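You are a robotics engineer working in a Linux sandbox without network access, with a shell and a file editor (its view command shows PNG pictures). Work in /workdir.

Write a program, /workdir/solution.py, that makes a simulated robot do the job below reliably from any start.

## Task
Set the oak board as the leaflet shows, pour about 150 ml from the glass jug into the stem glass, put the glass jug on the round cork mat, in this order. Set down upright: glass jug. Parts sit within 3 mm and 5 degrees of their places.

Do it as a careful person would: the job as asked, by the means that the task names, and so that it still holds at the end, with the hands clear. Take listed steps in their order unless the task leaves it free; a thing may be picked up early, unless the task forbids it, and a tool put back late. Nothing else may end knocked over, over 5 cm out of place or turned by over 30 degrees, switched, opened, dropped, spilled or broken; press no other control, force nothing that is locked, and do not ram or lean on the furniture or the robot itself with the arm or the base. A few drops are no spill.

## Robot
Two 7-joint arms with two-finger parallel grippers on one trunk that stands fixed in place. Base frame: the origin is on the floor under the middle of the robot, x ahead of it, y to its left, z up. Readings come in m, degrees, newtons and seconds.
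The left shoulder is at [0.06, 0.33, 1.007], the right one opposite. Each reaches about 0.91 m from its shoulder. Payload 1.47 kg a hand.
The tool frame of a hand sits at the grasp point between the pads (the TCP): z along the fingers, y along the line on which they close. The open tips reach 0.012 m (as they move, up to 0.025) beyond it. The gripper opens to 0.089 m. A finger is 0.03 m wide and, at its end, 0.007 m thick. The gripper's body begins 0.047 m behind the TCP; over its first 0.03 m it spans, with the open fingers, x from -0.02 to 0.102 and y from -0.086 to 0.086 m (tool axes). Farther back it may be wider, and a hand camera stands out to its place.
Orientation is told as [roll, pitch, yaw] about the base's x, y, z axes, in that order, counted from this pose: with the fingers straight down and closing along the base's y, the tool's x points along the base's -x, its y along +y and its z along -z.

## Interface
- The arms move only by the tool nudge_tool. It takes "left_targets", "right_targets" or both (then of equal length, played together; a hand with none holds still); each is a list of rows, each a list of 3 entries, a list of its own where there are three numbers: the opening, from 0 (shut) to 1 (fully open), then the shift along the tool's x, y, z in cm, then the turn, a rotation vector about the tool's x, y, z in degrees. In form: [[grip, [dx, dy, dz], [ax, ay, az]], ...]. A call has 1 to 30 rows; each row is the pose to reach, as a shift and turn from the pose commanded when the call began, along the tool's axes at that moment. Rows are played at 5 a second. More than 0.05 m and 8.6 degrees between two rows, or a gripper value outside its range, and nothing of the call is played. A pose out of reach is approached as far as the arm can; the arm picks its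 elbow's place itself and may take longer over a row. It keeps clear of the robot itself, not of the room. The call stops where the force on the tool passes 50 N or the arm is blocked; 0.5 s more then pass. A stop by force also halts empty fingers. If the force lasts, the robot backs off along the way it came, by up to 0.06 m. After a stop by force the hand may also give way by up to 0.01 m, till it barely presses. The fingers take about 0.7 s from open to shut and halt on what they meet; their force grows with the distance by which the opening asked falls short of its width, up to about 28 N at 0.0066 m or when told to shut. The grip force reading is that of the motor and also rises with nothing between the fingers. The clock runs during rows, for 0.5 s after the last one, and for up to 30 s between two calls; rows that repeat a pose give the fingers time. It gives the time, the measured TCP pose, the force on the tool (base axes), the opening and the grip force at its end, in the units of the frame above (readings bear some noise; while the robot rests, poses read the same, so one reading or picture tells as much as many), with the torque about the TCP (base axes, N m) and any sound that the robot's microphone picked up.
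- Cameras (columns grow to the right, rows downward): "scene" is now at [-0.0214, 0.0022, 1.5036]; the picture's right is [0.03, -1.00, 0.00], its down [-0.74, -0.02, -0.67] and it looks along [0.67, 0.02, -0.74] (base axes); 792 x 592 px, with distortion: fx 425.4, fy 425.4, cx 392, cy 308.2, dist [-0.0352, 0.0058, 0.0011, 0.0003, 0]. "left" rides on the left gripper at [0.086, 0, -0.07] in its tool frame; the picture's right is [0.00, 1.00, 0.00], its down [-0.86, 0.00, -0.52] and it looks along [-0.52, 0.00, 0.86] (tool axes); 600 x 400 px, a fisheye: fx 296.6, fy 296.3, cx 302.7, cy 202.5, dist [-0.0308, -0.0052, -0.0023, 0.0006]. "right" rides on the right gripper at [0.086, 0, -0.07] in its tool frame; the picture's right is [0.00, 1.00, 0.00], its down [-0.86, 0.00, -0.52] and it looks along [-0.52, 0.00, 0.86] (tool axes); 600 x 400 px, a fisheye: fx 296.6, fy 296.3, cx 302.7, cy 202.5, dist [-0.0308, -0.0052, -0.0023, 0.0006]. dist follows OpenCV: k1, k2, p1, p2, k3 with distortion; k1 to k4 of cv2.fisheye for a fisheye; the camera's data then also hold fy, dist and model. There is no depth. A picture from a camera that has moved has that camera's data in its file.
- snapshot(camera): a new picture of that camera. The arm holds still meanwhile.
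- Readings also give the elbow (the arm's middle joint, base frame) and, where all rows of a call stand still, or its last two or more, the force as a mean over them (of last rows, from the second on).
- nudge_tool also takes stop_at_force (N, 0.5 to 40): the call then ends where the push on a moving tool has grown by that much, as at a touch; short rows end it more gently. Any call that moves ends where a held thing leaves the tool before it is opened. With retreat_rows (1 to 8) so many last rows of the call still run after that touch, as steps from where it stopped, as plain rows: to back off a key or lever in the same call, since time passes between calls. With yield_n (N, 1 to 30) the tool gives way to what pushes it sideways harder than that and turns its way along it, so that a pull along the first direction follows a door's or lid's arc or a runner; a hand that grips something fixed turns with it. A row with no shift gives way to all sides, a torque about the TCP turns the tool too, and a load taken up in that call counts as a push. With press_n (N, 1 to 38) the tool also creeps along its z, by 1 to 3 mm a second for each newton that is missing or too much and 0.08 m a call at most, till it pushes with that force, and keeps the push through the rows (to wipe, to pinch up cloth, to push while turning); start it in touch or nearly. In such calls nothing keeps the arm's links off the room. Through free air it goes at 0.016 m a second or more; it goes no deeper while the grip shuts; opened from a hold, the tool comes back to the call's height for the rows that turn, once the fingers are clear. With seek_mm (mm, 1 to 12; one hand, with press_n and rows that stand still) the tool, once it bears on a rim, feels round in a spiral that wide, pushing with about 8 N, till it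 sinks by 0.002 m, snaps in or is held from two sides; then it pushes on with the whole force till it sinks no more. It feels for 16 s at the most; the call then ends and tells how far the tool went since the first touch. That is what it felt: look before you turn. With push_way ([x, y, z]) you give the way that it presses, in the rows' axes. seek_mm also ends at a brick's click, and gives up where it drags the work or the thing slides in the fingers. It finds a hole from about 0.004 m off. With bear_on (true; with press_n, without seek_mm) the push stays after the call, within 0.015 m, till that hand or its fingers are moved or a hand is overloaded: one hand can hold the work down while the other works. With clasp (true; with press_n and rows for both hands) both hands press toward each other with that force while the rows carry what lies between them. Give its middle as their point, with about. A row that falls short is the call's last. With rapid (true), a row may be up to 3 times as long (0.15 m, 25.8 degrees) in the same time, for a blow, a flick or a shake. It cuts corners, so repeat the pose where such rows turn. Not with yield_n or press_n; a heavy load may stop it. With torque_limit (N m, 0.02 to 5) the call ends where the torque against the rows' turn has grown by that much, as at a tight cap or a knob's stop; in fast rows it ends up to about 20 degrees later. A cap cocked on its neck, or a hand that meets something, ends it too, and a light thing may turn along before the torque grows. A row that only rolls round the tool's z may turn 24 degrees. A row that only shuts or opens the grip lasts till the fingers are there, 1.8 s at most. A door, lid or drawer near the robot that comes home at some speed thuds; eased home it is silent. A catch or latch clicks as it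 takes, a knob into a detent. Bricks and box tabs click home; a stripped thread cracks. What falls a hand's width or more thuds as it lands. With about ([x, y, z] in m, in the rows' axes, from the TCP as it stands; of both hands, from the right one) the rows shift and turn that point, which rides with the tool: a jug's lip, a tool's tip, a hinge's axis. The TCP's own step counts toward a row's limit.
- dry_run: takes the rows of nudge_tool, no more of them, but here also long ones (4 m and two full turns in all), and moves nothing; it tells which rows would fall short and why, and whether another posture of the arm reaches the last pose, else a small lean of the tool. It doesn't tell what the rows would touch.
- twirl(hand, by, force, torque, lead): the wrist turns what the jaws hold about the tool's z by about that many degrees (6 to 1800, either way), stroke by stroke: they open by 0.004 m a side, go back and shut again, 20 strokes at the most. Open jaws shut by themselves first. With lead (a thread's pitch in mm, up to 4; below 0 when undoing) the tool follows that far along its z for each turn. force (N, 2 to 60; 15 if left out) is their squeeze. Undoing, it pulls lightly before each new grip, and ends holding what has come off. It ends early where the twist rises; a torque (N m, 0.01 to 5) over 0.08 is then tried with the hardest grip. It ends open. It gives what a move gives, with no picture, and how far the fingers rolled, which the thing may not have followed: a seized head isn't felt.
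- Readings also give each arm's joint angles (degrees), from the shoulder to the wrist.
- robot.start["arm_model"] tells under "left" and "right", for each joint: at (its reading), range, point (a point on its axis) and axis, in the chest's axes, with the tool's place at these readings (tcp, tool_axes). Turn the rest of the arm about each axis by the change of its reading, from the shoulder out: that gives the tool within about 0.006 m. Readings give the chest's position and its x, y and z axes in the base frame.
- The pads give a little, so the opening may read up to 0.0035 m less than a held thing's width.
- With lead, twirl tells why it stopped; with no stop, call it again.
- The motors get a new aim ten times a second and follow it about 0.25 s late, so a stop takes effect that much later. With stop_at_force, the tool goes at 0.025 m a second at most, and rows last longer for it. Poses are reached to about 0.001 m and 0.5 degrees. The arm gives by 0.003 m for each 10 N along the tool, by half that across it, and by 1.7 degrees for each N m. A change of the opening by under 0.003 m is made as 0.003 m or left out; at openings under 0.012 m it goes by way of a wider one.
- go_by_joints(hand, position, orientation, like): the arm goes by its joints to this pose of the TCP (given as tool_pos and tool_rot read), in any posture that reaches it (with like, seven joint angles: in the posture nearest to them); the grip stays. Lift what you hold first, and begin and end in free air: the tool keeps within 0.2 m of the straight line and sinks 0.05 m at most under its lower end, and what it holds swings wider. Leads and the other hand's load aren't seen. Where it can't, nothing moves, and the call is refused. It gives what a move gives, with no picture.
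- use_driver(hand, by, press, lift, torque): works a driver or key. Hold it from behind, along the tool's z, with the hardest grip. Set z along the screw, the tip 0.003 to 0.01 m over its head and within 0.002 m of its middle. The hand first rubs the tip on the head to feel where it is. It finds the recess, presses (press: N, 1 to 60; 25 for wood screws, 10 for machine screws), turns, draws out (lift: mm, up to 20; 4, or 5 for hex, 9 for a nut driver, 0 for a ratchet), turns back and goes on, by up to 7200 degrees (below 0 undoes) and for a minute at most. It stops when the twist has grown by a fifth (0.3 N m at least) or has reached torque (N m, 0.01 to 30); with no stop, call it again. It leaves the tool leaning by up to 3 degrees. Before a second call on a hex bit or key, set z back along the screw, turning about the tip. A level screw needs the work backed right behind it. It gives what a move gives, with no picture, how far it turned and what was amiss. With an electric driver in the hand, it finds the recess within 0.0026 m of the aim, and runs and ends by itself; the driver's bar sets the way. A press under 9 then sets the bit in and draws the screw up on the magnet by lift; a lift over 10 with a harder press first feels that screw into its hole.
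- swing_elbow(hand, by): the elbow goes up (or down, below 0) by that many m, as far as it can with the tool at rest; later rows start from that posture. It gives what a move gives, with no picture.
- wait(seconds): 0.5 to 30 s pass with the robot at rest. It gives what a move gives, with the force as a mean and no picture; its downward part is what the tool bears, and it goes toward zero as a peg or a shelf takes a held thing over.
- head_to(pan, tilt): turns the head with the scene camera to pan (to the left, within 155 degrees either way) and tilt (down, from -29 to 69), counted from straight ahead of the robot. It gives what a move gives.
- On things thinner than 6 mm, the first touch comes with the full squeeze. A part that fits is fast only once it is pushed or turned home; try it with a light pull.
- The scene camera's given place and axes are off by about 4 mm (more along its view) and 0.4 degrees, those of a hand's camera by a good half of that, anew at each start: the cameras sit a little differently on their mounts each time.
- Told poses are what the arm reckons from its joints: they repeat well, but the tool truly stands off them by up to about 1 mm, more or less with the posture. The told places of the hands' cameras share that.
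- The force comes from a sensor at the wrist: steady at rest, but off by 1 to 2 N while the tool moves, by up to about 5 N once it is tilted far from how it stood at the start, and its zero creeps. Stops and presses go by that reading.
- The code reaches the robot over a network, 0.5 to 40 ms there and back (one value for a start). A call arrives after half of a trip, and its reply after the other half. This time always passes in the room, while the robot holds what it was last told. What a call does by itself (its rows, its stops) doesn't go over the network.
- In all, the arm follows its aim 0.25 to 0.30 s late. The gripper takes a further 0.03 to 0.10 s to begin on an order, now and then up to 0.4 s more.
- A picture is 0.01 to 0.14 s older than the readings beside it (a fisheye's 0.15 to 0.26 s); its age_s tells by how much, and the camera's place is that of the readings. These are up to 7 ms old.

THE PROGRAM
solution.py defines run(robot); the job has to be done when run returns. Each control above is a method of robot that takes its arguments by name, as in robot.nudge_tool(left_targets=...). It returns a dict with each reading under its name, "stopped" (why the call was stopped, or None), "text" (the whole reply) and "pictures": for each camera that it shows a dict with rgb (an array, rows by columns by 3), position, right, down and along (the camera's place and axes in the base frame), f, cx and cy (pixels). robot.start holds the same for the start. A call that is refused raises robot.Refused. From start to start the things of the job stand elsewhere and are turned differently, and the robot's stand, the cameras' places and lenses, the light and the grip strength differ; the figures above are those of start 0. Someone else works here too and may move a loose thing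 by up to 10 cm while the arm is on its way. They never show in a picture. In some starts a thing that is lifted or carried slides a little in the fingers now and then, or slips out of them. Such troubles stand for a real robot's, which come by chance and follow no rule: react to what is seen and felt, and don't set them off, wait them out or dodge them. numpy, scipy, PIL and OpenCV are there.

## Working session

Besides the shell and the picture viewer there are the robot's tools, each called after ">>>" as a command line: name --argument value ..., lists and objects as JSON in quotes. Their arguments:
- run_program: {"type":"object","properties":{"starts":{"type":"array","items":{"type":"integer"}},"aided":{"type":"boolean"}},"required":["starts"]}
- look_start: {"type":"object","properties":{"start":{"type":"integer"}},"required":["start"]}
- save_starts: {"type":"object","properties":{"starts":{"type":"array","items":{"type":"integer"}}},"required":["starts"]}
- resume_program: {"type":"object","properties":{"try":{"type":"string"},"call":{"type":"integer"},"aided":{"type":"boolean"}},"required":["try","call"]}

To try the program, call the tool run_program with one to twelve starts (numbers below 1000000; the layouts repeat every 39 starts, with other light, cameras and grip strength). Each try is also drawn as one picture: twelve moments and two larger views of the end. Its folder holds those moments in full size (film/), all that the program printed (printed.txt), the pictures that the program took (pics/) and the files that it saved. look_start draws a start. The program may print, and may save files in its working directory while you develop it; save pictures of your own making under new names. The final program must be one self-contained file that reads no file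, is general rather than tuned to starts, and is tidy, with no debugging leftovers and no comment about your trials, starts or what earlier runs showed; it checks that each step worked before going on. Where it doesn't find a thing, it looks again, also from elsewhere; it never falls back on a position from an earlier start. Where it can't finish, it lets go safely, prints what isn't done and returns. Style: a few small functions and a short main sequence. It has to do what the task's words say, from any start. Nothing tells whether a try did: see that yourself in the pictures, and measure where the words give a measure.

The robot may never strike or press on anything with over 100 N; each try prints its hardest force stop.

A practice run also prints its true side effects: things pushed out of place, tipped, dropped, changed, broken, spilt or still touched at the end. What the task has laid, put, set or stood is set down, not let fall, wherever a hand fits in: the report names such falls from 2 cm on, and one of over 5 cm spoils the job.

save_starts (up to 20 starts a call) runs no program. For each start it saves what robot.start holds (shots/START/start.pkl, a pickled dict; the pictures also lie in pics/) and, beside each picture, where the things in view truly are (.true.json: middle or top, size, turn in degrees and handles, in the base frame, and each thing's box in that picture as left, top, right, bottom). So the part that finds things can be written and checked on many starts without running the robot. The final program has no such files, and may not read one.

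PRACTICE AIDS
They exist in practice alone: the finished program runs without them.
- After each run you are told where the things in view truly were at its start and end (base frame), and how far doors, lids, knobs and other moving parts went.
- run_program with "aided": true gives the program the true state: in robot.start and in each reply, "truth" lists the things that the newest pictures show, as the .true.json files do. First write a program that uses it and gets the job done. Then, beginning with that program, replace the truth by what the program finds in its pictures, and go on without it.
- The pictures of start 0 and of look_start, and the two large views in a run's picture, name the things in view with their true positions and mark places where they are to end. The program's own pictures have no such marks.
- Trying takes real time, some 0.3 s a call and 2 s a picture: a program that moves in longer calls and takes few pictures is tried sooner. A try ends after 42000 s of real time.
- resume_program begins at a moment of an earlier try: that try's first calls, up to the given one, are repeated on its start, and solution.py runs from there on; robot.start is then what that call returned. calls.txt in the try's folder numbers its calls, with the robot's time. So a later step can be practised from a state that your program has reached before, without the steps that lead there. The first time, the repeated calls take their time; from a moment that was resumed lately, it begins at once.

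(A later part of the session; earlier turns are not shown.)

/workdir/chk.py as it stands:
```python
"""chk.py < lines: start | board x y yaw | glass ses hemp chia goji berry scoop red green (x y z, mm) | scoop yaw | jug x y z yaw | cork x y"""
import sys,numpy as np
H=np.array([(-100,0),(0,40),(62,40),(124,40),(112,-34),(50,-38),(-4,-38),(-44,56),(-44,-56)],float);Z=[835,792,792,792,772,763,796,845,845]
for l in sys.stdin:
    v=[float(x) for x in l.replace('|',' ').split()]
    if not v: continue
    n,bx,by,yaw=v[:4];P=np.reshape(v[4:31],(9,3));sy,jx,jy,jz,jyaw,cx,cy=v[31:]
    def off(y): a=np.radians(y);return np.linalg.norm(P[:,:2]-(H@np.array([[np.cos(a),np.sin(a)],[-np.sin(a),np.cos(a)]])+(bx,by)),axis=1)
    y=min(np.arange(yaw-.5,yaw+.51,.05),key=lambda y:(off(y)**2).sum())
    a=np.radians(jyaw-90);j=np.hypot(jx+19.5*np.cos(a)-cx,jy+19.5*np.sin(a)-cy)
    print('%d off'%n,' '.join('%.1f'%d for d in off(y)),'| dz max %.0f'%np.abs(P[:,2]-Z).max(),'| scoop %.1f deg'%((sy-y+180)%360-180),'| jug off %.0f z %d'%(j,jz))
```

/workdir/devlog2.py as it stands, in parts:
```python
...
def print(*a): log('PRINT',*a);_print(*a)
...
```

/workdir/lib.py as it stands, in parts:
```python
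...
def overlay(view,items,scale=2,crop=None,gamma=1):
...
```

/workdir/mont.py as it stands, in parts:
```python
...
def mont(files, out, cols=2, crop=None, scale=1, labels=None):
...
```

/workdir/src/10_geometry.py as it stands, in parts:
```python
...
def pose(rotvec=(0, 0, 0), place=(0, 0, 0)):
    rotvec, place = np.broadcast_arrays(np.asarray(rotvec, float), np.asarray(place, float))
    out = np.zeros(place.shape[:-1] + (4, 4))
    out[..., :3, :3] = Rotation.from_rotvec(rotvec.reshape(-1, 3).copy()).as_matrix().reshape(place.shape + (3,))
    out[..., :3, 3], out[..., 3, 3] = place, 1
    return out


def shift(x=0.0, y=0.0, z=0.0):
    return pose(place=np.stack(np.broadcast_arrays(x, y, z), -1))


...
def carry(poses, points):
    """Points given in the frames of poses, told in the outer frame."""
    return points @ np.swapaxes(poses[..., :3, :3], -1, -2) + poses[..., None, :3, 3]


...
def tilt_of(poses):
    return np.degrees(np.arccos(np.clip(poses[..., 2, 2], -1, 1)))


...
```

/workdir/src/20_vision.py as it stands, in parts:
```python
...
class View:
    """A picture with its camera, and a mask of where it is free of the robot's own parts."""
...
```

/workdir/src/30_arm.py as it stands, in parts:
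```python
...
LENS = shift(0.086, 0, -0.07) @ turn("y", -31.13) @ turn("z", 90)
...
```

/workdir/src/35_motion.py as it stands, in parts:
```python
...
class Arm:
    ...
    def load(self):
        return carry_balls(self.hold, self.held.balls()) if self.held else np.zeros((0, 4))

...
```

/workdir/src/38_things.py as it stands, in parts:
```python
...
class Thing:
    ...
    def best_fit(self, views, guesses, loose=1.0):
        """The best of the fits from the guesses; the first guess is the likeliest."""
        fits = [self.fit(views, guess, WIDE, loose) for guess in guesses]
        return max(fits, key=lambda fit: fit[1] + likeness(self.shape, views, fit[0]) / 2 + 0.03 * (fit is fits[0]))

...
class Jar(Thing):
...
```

>>> run_program --starts '[355,357,359,360,363,366,368,369,377,380,382,386]' --aided false

```text
start 355: the program ran to its end; ended at 1819 s after 1248 calls; force stops 0; side effects: none; picture: runs/048_start355/film.png
truly, at the start (base frame, m): oak board middle [0.668, -0.013, 0.752], turned -96.0 degrees; stem glass middle [0.544, 0.37, 0.833], turned 133.0 degrees; jar of sesame seeds middle [0.684, -0.461, 0.79], turned -167.0 degrees; jar of hemp seeds middle [0.567, -0.471, 0.79], turned -96.0 degrees; jar of chia seeds middle [0.478, -0.437, 0.79], turned -114.0 degrees; covered dish of goji berries middle [0.612, -0.321, 0.77], turned -42.0 degrees; garnish strawberry middle [0.551, -0.241, 0.761], turned -120.0 degrees; wooden seed scoop middle [0.498, -0.331, 0.762], turned 92.0 degrees; red paper straw middle [0.703, 0.436, 0.759], turned -137.0 degrees; green paper straw middle [0.674, 0.409, 0.759], turned -137.0 degrees; glass jug middle [0.636, 0.272, 0.808], turned -137.0 degrees; round cork mat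 top [0.492, -0.09, 0.748], turned -87.0 degrees
truly, at the end (base frame, m): oak board middle [0.668, -0.013, 0.752], turned -96.0 degrees; stem glass middle [0.679, 0.086, 0.835], turned 84.0 degrees; jar of sesame seeds middle [0.709, -0.017, 0.792], turned -22.0 degrees; jar of hemp seeds middle [0.701, -0.079, 0.792], turned -8.0 degrees; jar of chia seeds middle [0.696, -0.142, 0.792], turned -169.0 degrees; covered dish of goji berries middle [0.622, -0.121, 0.772], turned 118.0 degrees; garnish strawberry middle [0.624, -0.059, 0.763], turned -93.0 degrees; wooden seed scoop middle [0.631, -0.005, 0.796], turned -97.0 degrees; red paper straw middle [0.729, 0.024, 0.845], turned -24.0 degrees; green paper straw middle [0.617, 0.036, 0.845], turned 2.0 degrees; glass jug middle [0.491, -0.069, 0.808], turned 1.0 degrees; round cork mat top [0.492, -0.09, 0.748], turned -87.0 degrees; dark grey board middle [0.59, -0.355, 0.749], turned -87.0 degrees; dark grey board middle [0.629, 0.367, 0.749], turned 133.0 degrees
Trouble: the scoop is no longer where it was
Trouble: the red straw did not come along
150 ml are in the glass.
Done.

start 357: the program ran to its end; ended at 1572 s after 1098 calls; force stops 0; side effects: none; picture: runs/048_start357/film.png
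truly, at the start (base frame, m): oak board middle [0.676, -0.007, 0.752], turned -91.0 degrees; stem glass middle [0.511, 0.392, 0.833], turned 127.0 degrees; jar of sesame seeds middle [0.655, -0.377, 0.79], turned 158.0 degrees; jar of hemp seeds middle [0.581, -0.399, 0.79], turned 148.0 degrees; jar of chia seeds middle [0.659, -0.291, 0.79], turned 26.0 degrees; covered dish of goji berries middle [0.533, -0.278, 0.77], turned -160.0 degrees; garnish strawberry middle [0.437, -0.201, 0.761], turned -112.0 degrees; wooden seed scoop middle [0.471, -0.284, 0.762], turned 89.0 degrees; red paper straw middle [0.675, 0.442, 0.759], turned -143.0 degrees; green paper straw middle [0.643, 0.418, 0.759], turned -143.0 degrees; glass jug middle [0.592, 0.285, 0.808], turned -143.0 degrees; round cork mat top [0.488, -0.02, 0.748], turned -60.0 degrees
truly, at the end (base frame, m): oak board middle [0.676, -0.007, 0.752], turned -91.0 degrees; stem glass middle [0.678, 0.092, 0.835], turned 101.0 degrees; jar of sesame seeds middle [0.716, -0.009, 0.792], turned 68.0 degrees; jar of hemp seeds middle [0.715, -0.069, 0.792], turned 47.0 degrees; jar of chia seeds middle [0.713, -0.131, 0.792], turned -24.0 degrees; covered dish of goji berries middle [0.639, -0.118, 0.772], turned 94.0 degrees; garnish strawberry middle [0.637, -0.057, 0.763], turned -148.0 degrees; wooden seed scoop middle [0.637, -0.002, 0.796], turned -91.0 degrees; red paper straw middle [0.733, 0.035, 0.845], turned -29.0 degrees; green paper straw middle [0.621, 0.039, 0.845], turned 3.0 degrees; glass jug middle [0.471, -0.011, 0.808], turned 62.0 degrees; round cork mat top [0.488, -0.02, 0.748], turned -60.0 degrees; dark grey board middle [0.595, 0.381, 0.749], turned 127.0 degrees; dark grey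 board middle [0.561, -0.311, 0.749], turned -89.0 degrees
146 ml are in the glass.
Done.

start 359: the program ran to its end; ended at 2202 s after 1479 calls; force stops 0; side effects: none; picture: runs/048_start359/film.png
truly, at the start (base frame, m): oak board middle [0.698, 0.015, 0.752], turned -92.0 degrees; stem glass middle [0.632, 0.297, 0.833], turned -128.0 degrees; jar of sesame seeds middle [0.819, -0.462, 0.76], turned -87.0 degrees; jar of hemp seeds middle [0.683, -0.29, 0.79], turned -166.0 degrees; jar of chia seeds middle [0.669, -0.427, 0.79], turned -151.0 degrees; covered dish of goji berries middle [0.547, -0.462, 0.77], turned 10.0 degrees; garnish strawberry middle [0.577, -0.217, 0.757], turned -5.0 degrees; wooden seed scoop middle [0.53, -0.321, 0.762], turned 89.0 degrees; red paper straw middle [0.543, 0.444, 0.759], turned -38.0 degrees; green paper straw middle [0.575, 0.419, 0.759], turned -38.0 degrees; glass jug middle [0.716, 0.402, 0.808], turned -38.0 degrees; round cork mat top [0.522, -0.103, 0.748], turned -82.0 degrees
truly, at the end (base frame, m): oak board middle [0.698, 0.015, 0.752], turned -92.0 degrees; stem glass middle [0.703, 0.115, 0.835], turned -156.0 degrees; jar of sesame seeds middle [0.739, 0.014, 0.792], turned -59.0 degrees; jar of hemp seeds middle [0.736, -0.048, 0.792], turned -83.0 degrees; jar of chia seeds middle [0.735, -0.11, 0.792], turned -69.0 degrees; covered dish of goji berries middle [0.661, -0.095, 0.772], turned 53.0 degrees; garnish strawberry middle [0.657, -0.033, 0.763], turned -59.0 degrees; wooden seed scoop middle [0.66, 0.021, 0.796], turned -91.0 degrees; red paper straw middle [0.755, 0.058, 0.845], turned -25.0 degrees; green paper straw middle [0.644, 0.062, 0.845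], turned -20.0 degrees; glass jug middle [0.506, -0.098, 0.808], turned 74.0 degrees; round cork mat top [0.523, -0.102, 0.748], turned -82.0 degrees; dark grey board middle [0.623, 0.381, 0.749], turned -128.0 degrees; dark grey board middle [0.62, -0.35, 0.749], turned -90.0 degrees
152 ml are in the glass.
Done.

start 360: the program ran to its end; ended at 1721 s after 1192 calls; force stops 0; side effects: none; picture: runs/048_start360/film.png
truly, at the start (base frame, m): oak board middle [0.623, -0.04, 0.752], turned -93.0 degrees; stem glass middle [0.641, 0.322, 0.833], turned -107.0 degrees; jar of sesame seeds middle [0.542, -0.326, 0.79], turned 80.0 degrees; jar of hemp seeds middle [0.606, -0.331, 0.79], turned -124.0 degrees; jar of chia seeds middle [0.424, -0.438, 0.79], turned 88.0 degrees; covered dish of goji berries middle [0.41, -0.221, 0.768], turned -143.0 degrees; garnish strawberry middle [0.6, -0.253, 0.761], turned 119.0 degrees; wooden seed scoop middle [0.42, -0.324, 0.762], turned 89.0 degrees; red paper straw middle [0.505, 0.426, 0.759], turned -17.0 degrees; green paper straw middle [0.543, 0.414, 0.759], turned -17.0 degrees; glass jug middle [0.68, 0.45, 0.808], turned -17.0 degrees; round cork mat top [0.441, -0.023, 0.748], turned -98.0 degrees
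truly, at the end (base frame, m): oak board middle [0.623, -0.04, 0.752], turned -93.0 degrees; stem glass middle [0.629, 0.06, 0.835], turned 163.0 degrees; jar of sesame seeds middle [0.663, -0.042, 0.792], turned 17.0 degrees; jar of hemp seeds middle [0.659, -0.103, 0.792], turned 111.0 degrees; jar of chia seeds middle [0.656, -0.166, 0.792], turned 21.0 degrees; covered dish of goji berries middle [0.583, -0.149, 0.772], turned 90.0 degrees; garnish strawberry middle [0.582, -0.087, 0.763], turned 12.0 degrees; wooden seed scoop middle [0.584, -0.033, 0.796], turned -94.0 degrees; red paper straw middle [0.682, 0.002, 0.845], turned -41.0 degrees; green paper straw middle [0.569, 0.007, 0.845], turned -41.0 degrees; glass jug middle [0.425, -0.011, 0.808], turned 60.0 degrees; dark grey board middle [0.511, -0.352, 0.749], turned -89.0 degrees; dark grey board middle [0.601, 0.397, 0.749], turned -107.0 degrees
148 ml are in the glass.
Done.

start 363: the program ran to its end; ended at 1777 s after 1213 calls; force stops 0; side effects: none; picture: runs/048_start363/film.png
truly, at the start (base frame, m): oak board middle [0.629, 0.104, 0.752], turned -95.0 degrees; stem glass middle [0.501, 0.436, 0.833], turned 172.0 degrees; jar of sesame seeds middle [0.524, -0.138, 0.79], turned -179.0 degrees; jar of hemp seeds middle [0.416, -0.323, 0.79], turned 30.0 degrees; jar of chia seeds middle [0.495, -0.362, 0.79], turned -145.0 degrees; covered dish of goji berries middle [0.564, -0.212, 0.77], turned -99.0 degrees; garnish strawberry middle [0.509, -0.303, 0.761], turned 140.0 degrees; wooden seed scoop middle [0.461, -0.213, 0.762], turned 79.0 degrees; red paper straw middle [0.582, 0.587, 0.759], turned -98.0 degrees; green paper straw middle [0.576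, 0.547, 0.759], turned -98.0 degrees; glass jug middle [0.634, 0.418, 0.808], turned -98.0 degrees; round cork mat top [0.417, 0.02, 0.748], turned -86.0 degrees; round cork mat middle [0.417, 0.02, 0.744], turned -86.0 degrees
truly, at the end (base frame, m): oak board middle [0.629, 0.104, 0.752], turned -95.0 degrees; stem glass middle [0.638, 0.204, 0.835], turned 177.0 degrees; jar of sesame seeds middle [0.669, 0.101, 0.792], turned -137.0 degrees; jar of hemp seeds middle [0.663, 0.039, 0.792], turned -154.0 degrees; jar of chia seeds middle [0.658, -0.023, 0.792], turned 137.0 degrees; covered dish of goji berries middle [0.585, -0.005, 0.772], turned 161.0 degrees; garnish strawberry middle [0.587, 0.058, 0.763], turned -15.0 degrees; wooden seed scoop middle [0.591, 0.112, 0.796], turned -94.0 degrees; red paper straw middle [0.689, 0.143, 0.845], turned -28.0 degrees; green paper straw middle [0.578, 0.153, 0.845], turned -23.0 degrees; glass jug middle [0.399, 0.03, 0.808], turned 60.0 degrees; round cork mat top [0.417, 0.02, 0.748], turned -86.0 degrees; dark grey board middle [0.568, 0.487, 0.749], turned 172.0 degrees; dark grey board middle [0.545, -0.256, 0.749], turned -99.0 degrees
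Trouble: the glass is not in its place
Trouble: the glass is not in its place
Trouble: the glass is not in its place
Trouble: the glass is not in its place
Trouble: the glass is not in its place
150 ml are in the glass.
Done.

start 366: the program ran to its end; ended at 1688 s after 1188 calls; force stops 0; side effects: none; picture: runs/048_start366/film.png
truly, at the start (base frame, m): oak board middle [0.569, 0.011, 0.752], turned -87.0 degrees; stem glass middle [0.469, 0.448, 0.833], turned 53.0 degrees; jar of sesame seeds middle [0.525, -0.335, 0.79], turned 147.0 degrees; jar of hemp seeds middle [0.535, -0.263, 0.79], turned -73.0 degrees; jar of chia seeds middle [0.393, -0.388, 0.79], turned 32.0 degrees; covered dish of goji berries middle [0.447, -0.275, 0.77], turned -115.0 degrees; garnish strawberry middle [0.409, -0.179, 0.761], turned 92.0 degrees; wooden seed scoop middle [0.375, -0.268, 0.762], turned 90.0 degrees; red paper straw middle [0.561, 0.303, 0.759], turned 143.0 degrees; green paper straw middle [0.529, 0.327, 0.759], turned 143.0 degrees; glass jug middle [0.387, 0.341, 0.808], turned 143.0 degrees; round cork mat top [0.388, 0.014, 0.748], turned -75.0 degrees
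truly, at the end (base frame, m): oak board middle [0.569, 0.011, 0.752], turned -87.0 degrees; stem glass middle [0.565, 0.11, 0.835], turned 42.0 degrees; jar of sesame seeds middle [0.609, 0.013, 0.792], turned -26.0 degrees; jar of hemp seeds middle [0.612, -0.05, 0.792], turned 117.0 degrees; jar of chia seeds middle [0.615, -0.112, 0.792], turned -10.0 degrees; covered dish of goji berries middle [0.54, -0.102, 0.772], turned 15.0 degrees; garnish strawberry middle [0.535, -0.039, 0.763], turned -26.0 degrees; wooden seed scoop middle [0.531, 0.014, 0.796], turned -87.0 degrees; red paper straw middle [0.623, 0.058, 0.845], turned 112.0 degrees; green paper straw middle [0.512, 0.053, 0.845], turned 7.0 degrees; glass jug middle [0.373, 0.027, 0.808], turned 51.0 degrees; round cork mat top [0.388, 0.014, 0.748], turned -75.0 degrees; dark grey board middle [0.48, 0.364, 0.749], turned 53.0 degrees; dark grey board middle [0.465, -0.294, 0.749], turned -88.0 degrees
Trouble: no place to put the red straw aside
Trouble: the fingers did not find the green straw
148 ml are in the glass.
Done.

start 368: the program ran to its end; ended at 1500 s after 1029 calls; force stops 0; side effects: none; picture: runs/048_start368/film.png
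truly, at the start (base frame, m): oak board middle [0.645, -0.005, 0.752], turned -86.0 degrees; stem glass middle [0.682, 0.297, 0.833], turned -118.0 degrees; jar of sesame seeds middle [0.697, -0.526, 0.76], turned 10.0 degrees; jar of hemp seeds middle [0.491, -0.277, 0.79], turned 4.0 degrees; jar of chia seeds middle [0.459, -0.46, 0.79], turned 113.0 degrees; covered dish of goji berries middle [0.512, -0.345, 0.77], turned -120.0 degrees; garnish strawberry middle [0.409, -0.262, 0.761], turned -50.0 degrees; wooden seed scoop middle [0.416, -0.342, 0.762], turned 95.0 degrees; red paper straw middle [0.568, 0.426, 0.759], turned -28.0 degrees; green paper straw middle [0.604, 0.407, 0.759], turned -28.0 degrees; glass jug middle [0.746, 0.416, 0.808], turned -28.0 degrees; round cork mat top [0.447, -0.019, 0.748], turned -102.0 degrees
truly, at the end (base frame, m): oak board middle [0.645, -0.005, 0.752], turned -86.0 degrees; stem glass middle [0.638, 0.095, 0.835], turned -164.0 degrees; jar of sesame seeds middle [0.686, -0.002, 0.792], turned -149.0 degrees; jar of hemp seeds middle [0.689, -0.065, 0.792], turned -43.0 degrees; jar of chia seeds middle [0.694, -0.127, 0.792], turned 42.0 degrees; covered dish of goji berries middle [0.62, -0.119, 0.772], turned 96.0 degrees; garnish strawberry middle [0.611, -0.058, 0.763], turned -7.0 degrees; wooden seed scoop middle [0.607, -0.004, 0.796], turned -86.0 degrees; red paper straw middle [0.698, 0.043, 0.845], turned -19.0 degrees; green paper straw middle [0.586, 0.035, 0.845], turned 17.0 degrees; glass jug middle [0.442, -0.001, 0.808], turned 15.0 degrees; round cork mat top [0.447, -0.019, 0.748], turned -102.0 degrees; dark grey board middle [0.508, -0.36, 0.749], turned -84.0 degrees; dark grey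 board middle [0.658, 0.378, 0.749], turned -118.0 degrees
147 ml are in the glass.
Done.

start 369: the program ran to its end; ended at 1911 s after 1270 calls; force stops 0; side effects: none; picture: runs/048_start369/film.png
truly, at the start (base frame, m): oak board middle [0.63, 0.121, 0.752], turned -100.0 degrees; stem glass middle [0.613, 0.438, 0.833], turned -84.0 degrees; jar of sesame seeds middle [0.638, -0.275, 0.79], turned 153.0 degrees; jar of hemp seeds middle [0.609, -0.118, 0.79], turned -88.0 degrees; jar of chia seeds middle [0.558, -0.376, 0.76], turned -179.0 degrees; covered dish of goji berries middle [0.607, -0.194, 0.77], turned -6.0 degrees; garnish strawberry middle [0.408, -0.087, 0.761], turned -88.0 degrees; wooden seed scoop middle [0.441, -0.171, 0.762], turned 91.0 degrees; red paper straw middle [0.446, 0.48, 0.759], turned 6.0 degrees; green paper straw middle [0.486, 0.485, 0.759], turned 6.0 degrees; glass jug middle [0.598, 0.572, 0.808], turned 6.0 degrees; round cork mat top [0.431, 0.132, 0.748], turned -87.0 degrees
truly, at the end (base frame, m): oak board middle [0.63, 0.121, 0.752], turned -100.0 degrees; stem glass middle [0.648, 0.221, 0.835], turned -125.0 degrees; jar of sesame seeds middle [0.669, 0.115, 0.792], turned 60.0 degrees; jar of hemp seeds middle [0.657, 0.054, 0.792], turned 17.0 degrees; jar of chia seeds middle [0.646, -0.008, 0.792], turned -140.0 degrees; covered dish of goji berries middle [0.575, 0.017, 0.772], turned 10.0 degrees; garnish strawberry middle [0.583, 0.078, 0.763], turned -95.0 degrees; wooden seed scoop middle [0.593, 0.132, 0.796], turned -101.0 degrees; red paper straw middle [0.692, 0.155, 0.845], turned -73.0 degrees; green paper straw middle [0.583, 0.175, 0.845], turned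 -18.0 degrees; glass jug middle [0.415, 0.142, 0.808], turned 60.0 degrees; round cork mat top [0.431, 0.132, 0.748], turned -87.0 degrees; dark grey board middle [0.546, 0.491, 0.749], turned -84.0 degrees
144 ml are in the glass.
Done.

start 377: the program ran to its end; ended at 2036 s after 1366 calls; force stops 0; side effects: none; picture: runs/048_start377/film.png
truly, at the start (base frame, m): oak board middle [0.725, 0.074, 0.752], turned -88.0 degrees; stem glass middle [0.754, 0.542, 0.833], turned 5.0 degrees; jar of sesame seeds middle [0.641, -0.195, 0.79], turned -106.0 degrees; jar of hemp seeds middle [0.71, -0.209, 0.79], turned -87.0 degrees; jar of chia seeds middle [0.754, -0.365, 0.79], turned 143.0 degrees; covered dish of goji berries middle [0.569, -0.369, 0.77], turned 166.0 degrees; garnish strawberry middle [0.666, -0.355, 0.761], turned 104.0 degrees; wooden seed scoop middle [0.543, -0.265, 0.762], turned 92.0 degrees; red paper straw middle [0.708, 0.376, 0.759], turned 95.0 degrees; green paper straw middle [0.704, 0.416, 0.759], turned 95.0 degrees; glass jug middle [0.62, 0.53, 0.808], turned 95.0 degrees; round cork mat top [0.533, 0.087, 0.748], turned -102.0 degrees
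truly, at the end (base frame, m): oak board middle [0.725, 0.074, 0.752], turned -88.0 degrees; stem glass middle [0.721, 0.174, 0.835], turned 33.0 degrees; jar of sesame seeds middle [0.765, 0.076, 0.792], turned -86.0 degrees; jar of hemp seeds middle [0.768, 0.013, 0.792], turned -12.0 degrees; jar of chia seeds middle [0.771, -0.048, 0.792], turned 143.0 degrees; covered dish of goji berries middle [0.696, -0.039, 0.772], turned 90.0 degrees; garnish strawberry middle [0.689, 0.022, 0.763], turned -7.0 degrees; wooden seed scoop middle [0.687, 0.076, 0.796], turned -86.0 degrees; red paper straw middle [0.779, 0.12, 0.845], turned -83.0 degrees; green paper straw middle [0.667, 0.116, 0.845], turned -55.0 degrees; glass jug middle [0.515, 0.097, 0.808], turned 59.0 degrees; round cork mat top [0.533, 0.087, 0.748], turned -102.0 degrees; dark grey board middle [0.699, 0.477, 0.749], turned 5.0 degrees
Trouble: the goji dish is no longer where it was
147 ml are in the glass.
Done.

start 380: the program ran to its end; ended at 1902 s after 1293 calls; force stops 0; side effects: none; picture: runs/048_start380/film.png
truly, at the start (base frame, m): oak board middle [0.698, 0.018, 0.752], turned -92.0 degrees; stem glass middle [0.674, 0.438, 0.833], turned 66.0 degrees; jar of sesame seeds middle [0.602, -0.402, 0.79], turned -154.0 degrees; jar of hemp seeds middle [0.613, -0.308, 0.79], turned 174.0 degrees; jar of chia seeds middle [0.71, -0.345, 0.79], turned -88.0 degrees; covered dish of goji berries middle [0.522, -0.44, 0.77], turned -88.0 degrees; garnish strawberry middle [0.637, -0.236, 0.761], turned -8.0 degrees; wooden seed scoop middle [0.539, -0.321, 0.762], turned 90.0 degrees; red paper straw middle [0.796, 0.317, 0.759], turned 156.0 degrees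; green paper straw middle [0.76, 0.334, 0.759], turned 156.0 degrees; glass jug middle [0.619, 0.316, 0.808], turned 156.0 degrees; round cork mat top [0.527, -0.006, 0.748], turned -90.0 degrees
truly, at the end (base frame, m): oak board middle [0.698, 0.018, 0.752], turned -92.0 degrees; stem glass middle [0.702, 0.118, 0.835], turned 77.0 degrees; jar of sesame seeds middle [0.738, 0.016, 0.792], turned 3.0 degrees; jar of hemp seeds middle [0.736, -0.047, 0.792], turned 128.0 degrees; jar of chia seeds middle [0.733, -0.107, 0.792], turned -25.0 degrees; covered dish of goji berries middle [0.66, -0.093, 0.772], turned 74.0 degrees; garnish strawberry middle [0.658, -0.031, 0.763], turned 166.0 degrees; wooden seed scoop middle [0.661, 0.023, 0.796], turned -91.0 degrees; red paper straw middle [0.756, 0.06, 0.845], turned 3.0 degrees; green paper straw middle [0.644, 0.064, 0.845], turned -55.0 degrees; glass jug middle [0.508, -0.002, 0.808], turned 77.0 degrees; round cork mat top [0.527, -0.006, 0.748], turned -90.0 degrees; dark grey board middle [0.63, -0.347, 0.749], turned -88.0 degrees
Trouble: the red straw did not come along
144 ml are in the glass.
Done.

start 382: the program ran to its end; ended at 924 s after 479 calls; force stops 0; side effects: none; picture: runs/048_start382/film.png
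truly, at the start (base frame, m): oak board middle [0.657, 0.111, 0.752], turned -85.0 degrees; stem glass middle [0.526, 0.53, 0.833], turned 82.0 degrees; jar of sesame seeds middle [0.544, -0.434, 0.76], turned -1.0 degrees; jar of hemp seeds middle [0.63, -0.197, 0.79], turned 31.0 degrees; jar of chia seeds middle [0.56, -0.194, 0.79], turned -29.0 degrees; covered dish of goji berries middle [0.474, -0.119, 0.768], turned -155.0 degrees; garnish strawberry middle [0.584, -0.095, 0.751], turned -180.0 degrees; wooden seed scoop middle [0.48, -0.222, 0.762], turned 89.0 degrees; red paper straw middle [0.677, 0.448, 0.759], turned 172.0 degrees; green paper straw middle [0.637, 0.453, 0.759], turned 172.0 degrees; glass jug middle [0.507, 0.397, 0.808], turned 172.0 degrees; round cork mat top [0.472, 0.106, 0.748], turned -86.0 degrees
truly, at the end (base frame, m): oak board middle [0.657, 0.111, 0.752], turned -85.0 degrees; stem glass middle [0.526, 0.53, 0.833], turned 82.0 degrees; jar of sesame seeds middle [0.696, 0.114, 0.792], turned -164.0 degrees; jar of hemp seeds middle [0.702, 0.053, 0.792], turned 108.0 degrees; jar of chia seeds middle [0.772, -0.026, 0.76], turned 171.0 degrees; covered dish of goji berries middle [0.474, -0.119, 0.768], turned -155.0 degrees; garnish strawberry middle [0.584, -0.095, 0.751], turned -180.0 degrees; wooden seed scoop middle [0.479, -0.222, 0.762], turned 26.0 degrees; red paper straw middle [0.677, 0.448, 0.759], turned 172.0 degrees; green paper straw middle [0.637, 0.453, 0.759], turned 172.0 degrees; glass jug middle [0.507, 0.397, 0.808], turned 172.0 degrees; round cork mat top [0.472, 0.106, 0.748], turned -86.0 degrees; dark grey board middle [0.577, 0.462, 0.749], turned 82.0 degrees
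Trouble: the right hand fell 3 mm and 0 degrees short (stopped in row 3 (right hand): the force on the tool changed by as much as was asked; the commanded pose now lies on the row's line, as far along as the tool got)
Trouble: the right hand fell 3 mm and 0 degrees short (stopped in row 5 (right hand): the force on the tool changed by as much as was asked; the commanded pose now lies on the row's line, as far along as the tool got)
Trouble: the chia jar slipped out of the hand
Trouble: no way to take the chia jar
Trouble: no way to take the chia jar
Trouble: no way to take the chia jar
Trouble: no way to take the chia jar
Trouble: no way to take the chia jar
Trouble: no way to take the chia jar
Trouble: no way to take the chia jar
Not done: set the chia jar, set the goji dish, set the strawberry, set the scoop, set the glass, set the red straw, set the green straw, pour 150 ml, put the jug on the cork mat, see that the straws still stand

start 386: the program ran to its end; ended at 1578 s after 1097 calls; force stops 0; side effects: none; picture: runs/048_start386/film.png
truly, at the start (base frame, m): oak board middle [0.618, -0.031, 0.752], turned -89.0 degrees; stem glass middle [0.636, 0.253, 0.833], turned -113.0 degrees; jar of sesame seeds middle [0.526, -0.403, 0.79], turned 63.0 degrees; jar of hemp seeds middle [0.619, -0.473, 0.79], turned -34.0 degrees; jar of chia seeds middle [0.519, -0.491, 0.79], turned -167.0 degrees; covered dish of goji berries middle [0.394, -0.276, 0.768], turned -104.0 degrees; garnish strawberry middle [0.457, -0.468, 0.761], turned 13.0 degrees; wooden seed scoop middle [0.43, -0.377, 0.762], turned 92.0 degrees; red paper straw middle [0.511, 0.371, 0.759], turned -23.0 degrees; green paper straw middle [0.548, 0.355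, 0.759], turned -23.0 degrees; glass jug middle [0.689, 0.377, 0.808], turned -23.0 degrees; round cork mat top [0.443, -0.034, 0.748], turned -98.0 degrees
truly, at the end (base frame, m): oak board middle [0.618, -0.031, 0.752], turned -89.0 degrees; stem glass middle [0.618, 0.069, 0.835], turned -160.0 degrees; jar of sesame seeds middle [0.658, -0.031, 0.792], turned -80.0 degrees; jar of hemp seeds middle [0.658, -0.093, 0.792], turned -171.0 degrees; jar of chia seeds middle [0.661, -0.155, 0.792], turned 95.0 degrees; covered dish of goji berries middle [0.585, -0.143, 0.772], turned 91.0 degrees; garnish strawberry middle [0.582, -0.082, 0.763], turned 59.0 degrees; wooden seed scoop middle [0.58, -0.027, 0.796], turned -86.0 degrees; red paper straw middle [0.674, 0.014, 0.845], turned -38.0 degrees; green paper straw middle [0.561, 0.012, 0.845], turned -37.0 degrees; glass jug middle [0.426, -0.025, 0.808], turned 62.0 degrees; dark grey board middle [0.522, -0.401, 0.749], turned -87.0 degrees; dark grey board middle [0.604, 0.332, 0.749], turned -113.0 degrees
152 ml are in the glass.
Done.
```

```bash
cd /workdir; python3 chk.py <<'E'
355|668 -13 -96|679 86 835 709 -17 792 701 -79 792 696 -142 792 622 -121 772 624 -59 763 631 -5 796 729 24 845 617 36 845|-97|491 -69 808 1|492 -90
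357|676 -7 -91|678 92 835 716 -9 792 715 -69 792 713 -131 792 639 -118 772 637 -57 763 637 -2 796 733 35 845 621 39 845|-91|471 -11 808 62|488 -20
359|698 15 -92|703 115 835 739 14 792 736 -48 792 735 -110 792 661 -95 772 657 -33 763 660 21 796 755 58 845 644 62 845|-91|506 -98 808 74|523 -102
360|623 -40 -93|629 60 835 663 -42 792 659 -103 792 656 -166 792 583 -149 772 582 -87 763 584 -33 796 682 2 845 569 7 845|-94|425 -11 808 60|441 -23
363|629 104 -95|638 204 835 669 101 792 663 39 792 658 -23 792 585 -5 772 587 58 763 591 112 796 689 143 845 578 153 845|-94|399 30 808 60|417 20
366|569 11 -87|565 110 835 609 13 792 612 -50 792 615 -112 792 540 -102 772 535 -39 763 531 14 796 623 58 845 512 53 845|-87|373 27 808 51|388 14
368|645 -5 -86|638 95 835 686 -2 792 689 -65 792 694 -127 792 620 -119 772 611 -58 763 607 -4 796 698 43 845 586 35 845|-86|442 -1 808 15|447 -19
369|630 121 -100|648 221 835 669 115 792 657 54 792 646 -8 792 575 17 772 583 78 763 593 132 796 692 155 845 583 175 845|-101|415 142 808 60|431 132
377|725 74 -88|721 174 835 765 76 792 768 13 792 771 -48 792 696 -39 772 689 22 763 687 76 796 779 120 845 667 116 845|-86|515 97 808 59|533 87
380|698 18 -92|702 118 835 738 16 792 736 -47 792 733 -107 792 660 -93 772 658 -31 763 661 23 796 756 60 845 644 64 845|-91|508 -2 808 77|527 -6
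386|618 -31 -89|618 69 835 658 -31 792 658 -93 792 661 -155 792 585 -143 772 582 -82 763 580 -27 796 674 14 845 561 12 845|-86|426 -25 808 62|443 -34
E
head -3 runs/048_start382/calls.txt | cut -c1-200; grep -n -i "stop\|left the tool" runs/048_start382/calls.txt | cut -c1-170 | tail -30; ls runs/048_start382/film
```

```text
355 off 0.6 1.3 0.2 2.0 0.4 1.0 0.4 1.0 0.7 | dz max 0 | scoop -0.9 deg | jug off 2 z 808
357 off 1.0 1.1 1.0 0.9 0.4 0.9 1.1 0.7 0.7 | dz max 0 | scoop 0.4 deg | jug off 0 z 808
359 off 1.6 1.1 0.4 1.3 1.1 1.5 0.7 1.0 1.2 | dz max 0 | scoop 1.0 deg | jug off 2 z 808
360 off 0.4 0.3 1.2 0.1 0.9 0.8 1.5 1.4 0.6 | dz max 0 | scoop -0.8 deg | jug off 2 z 808
363 off 0.4 0.6 0.4 0.3 0.5 0.5 0.8 0.3 0.8 | dz max 0 | scoop 1.2 deg | jug off 1 z 808
366 off 1.0 0.3 0.9 1.1 0.4 2.4 0.7 0.6 1.0 | dz max 0 | scoop 0.5 deg | jug off 1 z 808
368 off 0.3 1.1 1.1 1.2 0.9 0.5 0.3 0.3 0.1 | dz max 0 | scoop -0.1 deg | jug off 1 z 808
369 off 1.7 1.3 1.6 0.8 1.2 0.9 0.4 1.4 0.5 | dz max 0 | scoop -0.5 deg | jug off 1 z 808
377 off 0.4 0.3 0.9 0.6 0.4 0.4 0.4 0.4 0.5 | dz max 0 | scoop 1.5 deg | jug off 1 z 808
380 off 0.2 0.5 1.6 0.5 0.5 0.5 0.9 0.4 0.3 | dz max 0 | scoop 1.2 deg | jug off 0 z 808
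386 off 1.2 0.5 0.9 1.6 0.6 1.5 0.5 0.6 0.6 | dz max 0 | scoop 3.3 deg | jug off 0 z 808
1 1.4 s head_to
2 3.0 s go_by_joints
3 4.0 s wait
00_0s.png
01_30s.png
02_87s.png
03_127s.png
04_179s.png
05_224s.png
06_315s.png
07_390s.png
08_535s.png
09_742s.png
10_833s.png
11_924s.png
```

View /workdir/runs/048_start382/film.png

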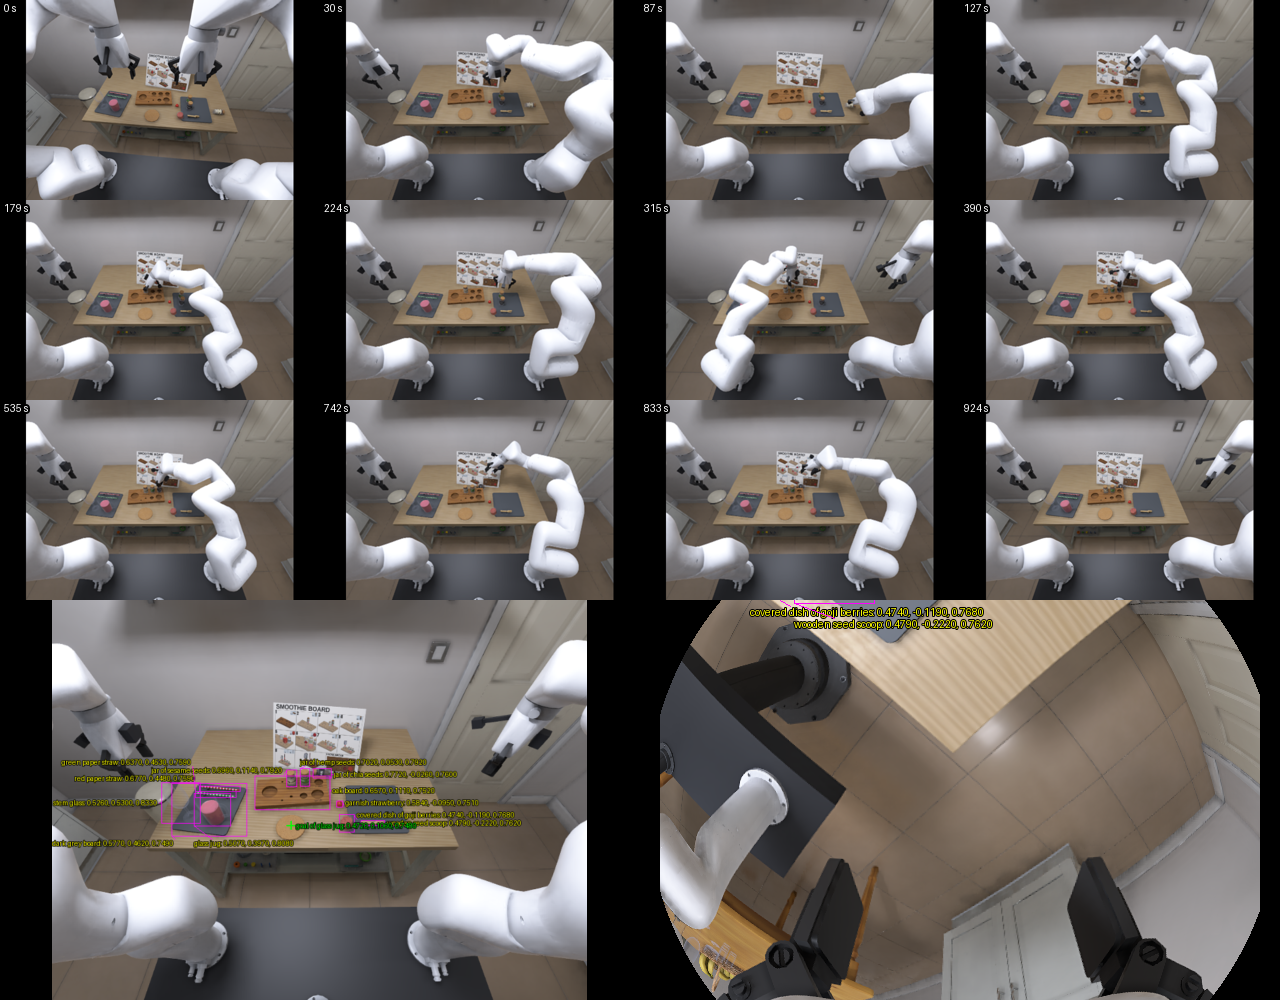

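```bash
cd /workdir && awk '{k=$4; if(k==p){n++}else{if(p)printf("%s%s ",substr(p,1,2),n>1?n:"");n=1;p=k; if(k=="snapshot")printf("[%s@%d]",$1,$2)}}' runs/048_start382/calls.txt | cut -c1-2600; echo; ls runs/048_start382/pics/*.png | wc -l; cat mont.py
```

```text
he go wa go wa [6@6]sn go wa [9@10]sn go wa [12@14]sn go wa [15@18]sn go wa go wa [20@23]sn go wa [23@26]sn go2 wa [27@32]sn go wa go wa [32@69]sn go wa [35@74]sn go wa [38@78]sn go wa go wa [43@84]sn go wa [46@88]sn go2 wa [50@93]sn go2 wa nu2 wa [57@109]sn nu2 wa3 nu2 go2 wa nu wa [70@133]sn nu wa [73@136]sn nu wa [76@140]sn nu wa nu wa nu2 wa nu wa nu wa nu wa nu wa nu wa nu wa nu wa nu wa nu wa3 nu4 go wa go wa [112@195]sn go wa [115@201]sn go wa [118@204]sn go wa go wa [123@212]sn go2 wa [127@218]sn go wa [130@223]sn go wa nu2 wa [136@237]sn nu2 wa3 nu2 go wa nu wa [148@256]sn nu wa [151@259]sn nu wa [154@263]sn nu wa nu wa nu2 wa nu wa nu wa nu wa3 nu4 go wa go wa [178@304]sn go wa [181@308]sn go wa [184@316]sn go wa go wa [189@324]sn go wa [192@328]sn go2 wa [196@334]sn go wa nu2 wa [202@345]sn nu2 wa3 nu2 go wa nu wa [214@364]sn nu wa [217@367]sn nu wa [220@371]sn nu wa nu wa nu wa nu wa nu wa nu wa nu wa nu wa nu wa nu wa nu wa nu wa nu wa nu wa nu wa nu wa nu wa nu wa nu wa nu wa nu wa nu wa nu wa nu wa nu wa nu wa nu wa nu wa nu wa nu wa nu wa nu wa nu wa nu go wa nu wa [292@463]sn nu wa [295@467]sn nu wa [298@470]sn nu2 go wa nu wa [305@479]sn nu wa [308@483]sn nu wa [311@486]sn nu wa nu wa nu wa nu wa nu wa nu wa nu wa nu wa nu wa nu wa nu wa nu wa nu wa nu wa nu wa nu wa nu wa nu wa nu wa nu wa nu wa nu wa nu wa nu wa nu wa nu wa nu wa nu wa nu wa nu wa nu wa nu wa nu wa nu go wa nu wa [383@578]sn nu wa [386@582]sn nu2 go wa nu3 go wa [396@598]sn go2 wa [400@604]sn go2 wa [404@609]sn go wa [407@613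]sn go wa [410@619]sn go wa [413@624]sn go wa [416@627]sn nu go wa [420@660]sn go wa [423@664]sn go2 wa [427@668]sn nu go wa [431@704]sn go wa [434@709]sn go wa [437@713]sn nu go wa [441@747]sn go wa [444@751]sn go wa [447@755]sn nu go wa [451@790]sn go wa [454@795]sn go wa [457@799]sn nu go wa [461@837]sn go wa [464@841]sn go wa [467@845]sn nu go wa [471@882]sn go wa [474@887]sn go wa [477@890]sn go 

73
import sys
from PIL import Image, ImageDraw
def mont(files, out, cols=2, crop=None, scale=1, labels=None):
    ims=[Image.open(f).convert('RGB') if isinstance(f,str) else Image.fromarray(f) for f in files]
    if crop: ims=[i.crop(crop) for i in ims]
    if scale!=1: ims=[i.resize((int(i.width*scale),int(i.height*scale)),Image.LANCZOS) for i in ims]
    w=max(i.width for i in ims);h=max(i.height for i in ims)
    rows=(len(ims)+cols-1)//cols
    M=Image.new('RGB',(w*cols,h*rows))
    for k,i in enumerate(ims):
        M.paste(i,((k%cols)*w,(k//cols)*h))
        t=labels[k] if labels else (files[k] if isinstance(files[k],str) else str(k))
        ImageDraw.Draw(M).text(((k%cols)*w+3,(k//cols)*h+3),str(t),fill=(255,255,0))
    M.save(out)
```

```bash
cd /workdir && cat > pc.py <<'E'
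"""pc.py RUN call... : the pictures taken at these calls (runs without a log)"""
import sys,glob
from mont import mont
d=glob.glob(f'/workdir/runs/{sys.argv[1]}')[0]
P=dict(zip([int(l.split()[0]) for l in open(d+'/calls.txt') if 'snapshot' in l],sorted([f for f in glob.glob(d+'/pics/*.png') if '/000_' not in f],key=lambda f:int(f.split('/')[-1].split('_')[0]))))
if __name__=='__main__':
    n=[int(a) for a in sys.argv[2:]];mont([P[k] for k in n],'/workdir/v/a.png',3,scale=.85,labels=['%d %s'%(k,P[k].split('/')[-1]) for k in n])
E
python3 pc.py 048_start382 202 214 220 292 298 305 311 383 386
```

```text
(no output)
```

View /workdir/v/a.png

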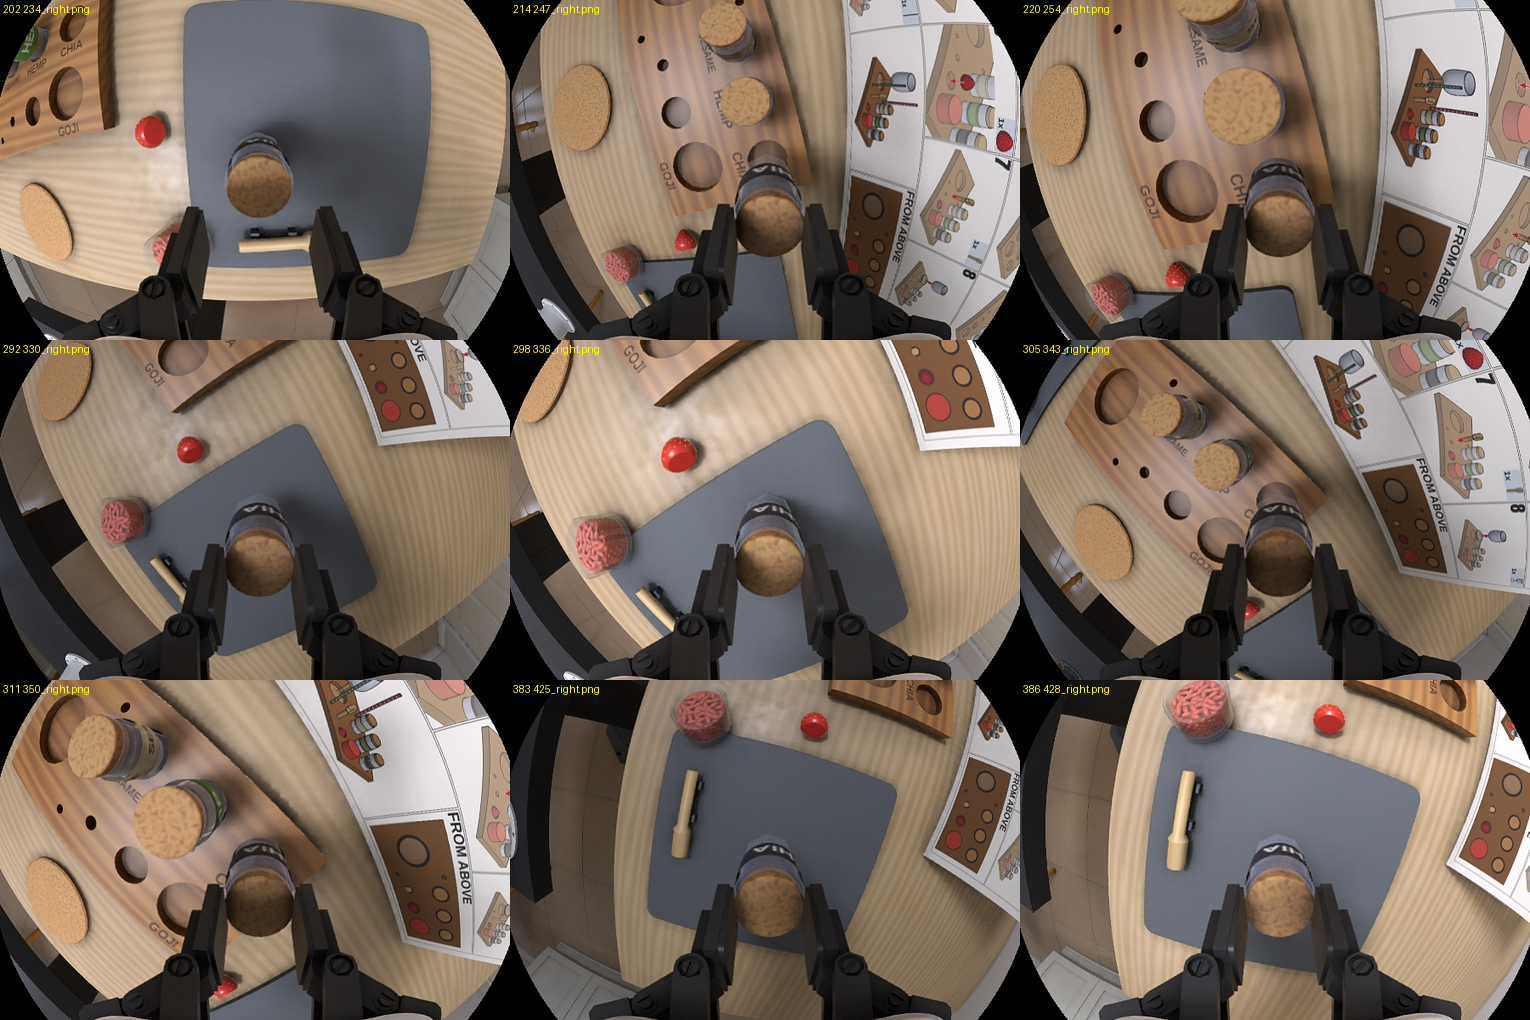

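```bash
cd /workdir && cat > j382.py <<'E'
from lib import *
from pc import P
j=Jar('chia jar');ims=[];lab=[]
def view(n):
    p=json.load(open(P[n][:-3]+'json'));p['rgb']=cv2.imread(P[n])[:,:,::-1];return View(p)
for n in map(int,sys.argv[2:]):
    v=view(n);T=v.pose@inv(LENS)
    G=[pose(place=T[:3,3])@shift(z=-d)@pose(T[:3,1]*np.radians(a)) for d in np.arange(.05,.1,.006) for a in (-8,0,8)]
    Q,sh=j.best_fit([v],G);c=carry(inv(T),carry(Q,np.array([(0,0,.0845),(0,0,0)])))*1000
    print(n,'tool z %.3f tilt %.0f'%(T[2,3],180-tilt_of(T)),'top',c[0].round(),'foot',c[1].round(),'foot z %.3f tilt %.0f share %.2f'%(Q[2,3],tilt_of(Q),sh))
    ims.append(overlay(v,[(j.shape,Q)],2,150));lab.append(str(n))
mont(ims,'v/a.png',5,labels=lab)
E
python3 j382.py 048_start382 214 217 220 292 295 298 305 311 383 386; sed -n '298,301p;386,394p' runs/048_start382/calls.txt | tr '\n' ';'
```

```text
214 tool z 0.927 tilt 14 top [-3.  1. 22.] foot [-25.  -2. 104.] foot z 0.820 tilt 2 share 0.65
217 tool z 0.892 tilt 15 top [-3.  1. 22.] foot [-25.  -2. 103.] foot z 0.785 tilt 2 share 0.65
220 tool z 0.859 tilt 15 top [-3.  1. 22.] foot [-25.  -1. 103.] foot z 0.753 tilt 2 share 0.63
292 tool z 0.924 tilt 15 top [-3.  1. 22.] foot [-24.  -1. 104.] foot z 0.817 tilt 1 share 0.67
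295 tool z 0.889 tilt 15 top [-3.  1. 22.] foot [-25.  -1. 104.] foot z 0.782 tilt 1 share 0.67
298 tool z 0.857 tilt 15 top [-3.  1. 22.] foot [-25.  -1. 104.] foot z 0.750 tilt 1 share 0.69
305 tool z 0.927 tilt 15 top [-2.  1. 22.] foot [-24.   1. 104.] foot z 0.821 tilt 0 share 0.62
311 tool z 0.859 tilt 15 top [-3.  1. 22.] foot [-25.  -1. 104.] foot z 0.752 tilt 2 share 0.64
383 tool z 0.924 tilt 14 top [-2.  1. 21.] foot [-24.  -0. 102.] foot z 0.819 tilt 2 share 0.66
386 tool z 0.889 tilt 15 top [-2.  1. 21.] foot [-24.   0. 103.] foot z 0.784 tilt 1 share 0.66
298 470.5 s snapshot;299 471.8 s nudge_tool;300 474.4 s nudge_tool;301 476.1 s go_by_joints;386 582.4 s snapshot;387 584.8 s nudge_tool;388 587.4 s nudge_tool;389 590.0 s go_by_joints;390 591.1 s wait;391 591.9 s nudge_tool;392 593.9 s nudge_tool;393 595.6 s nudge_tool;394 597.6 s go_by_joints;
```

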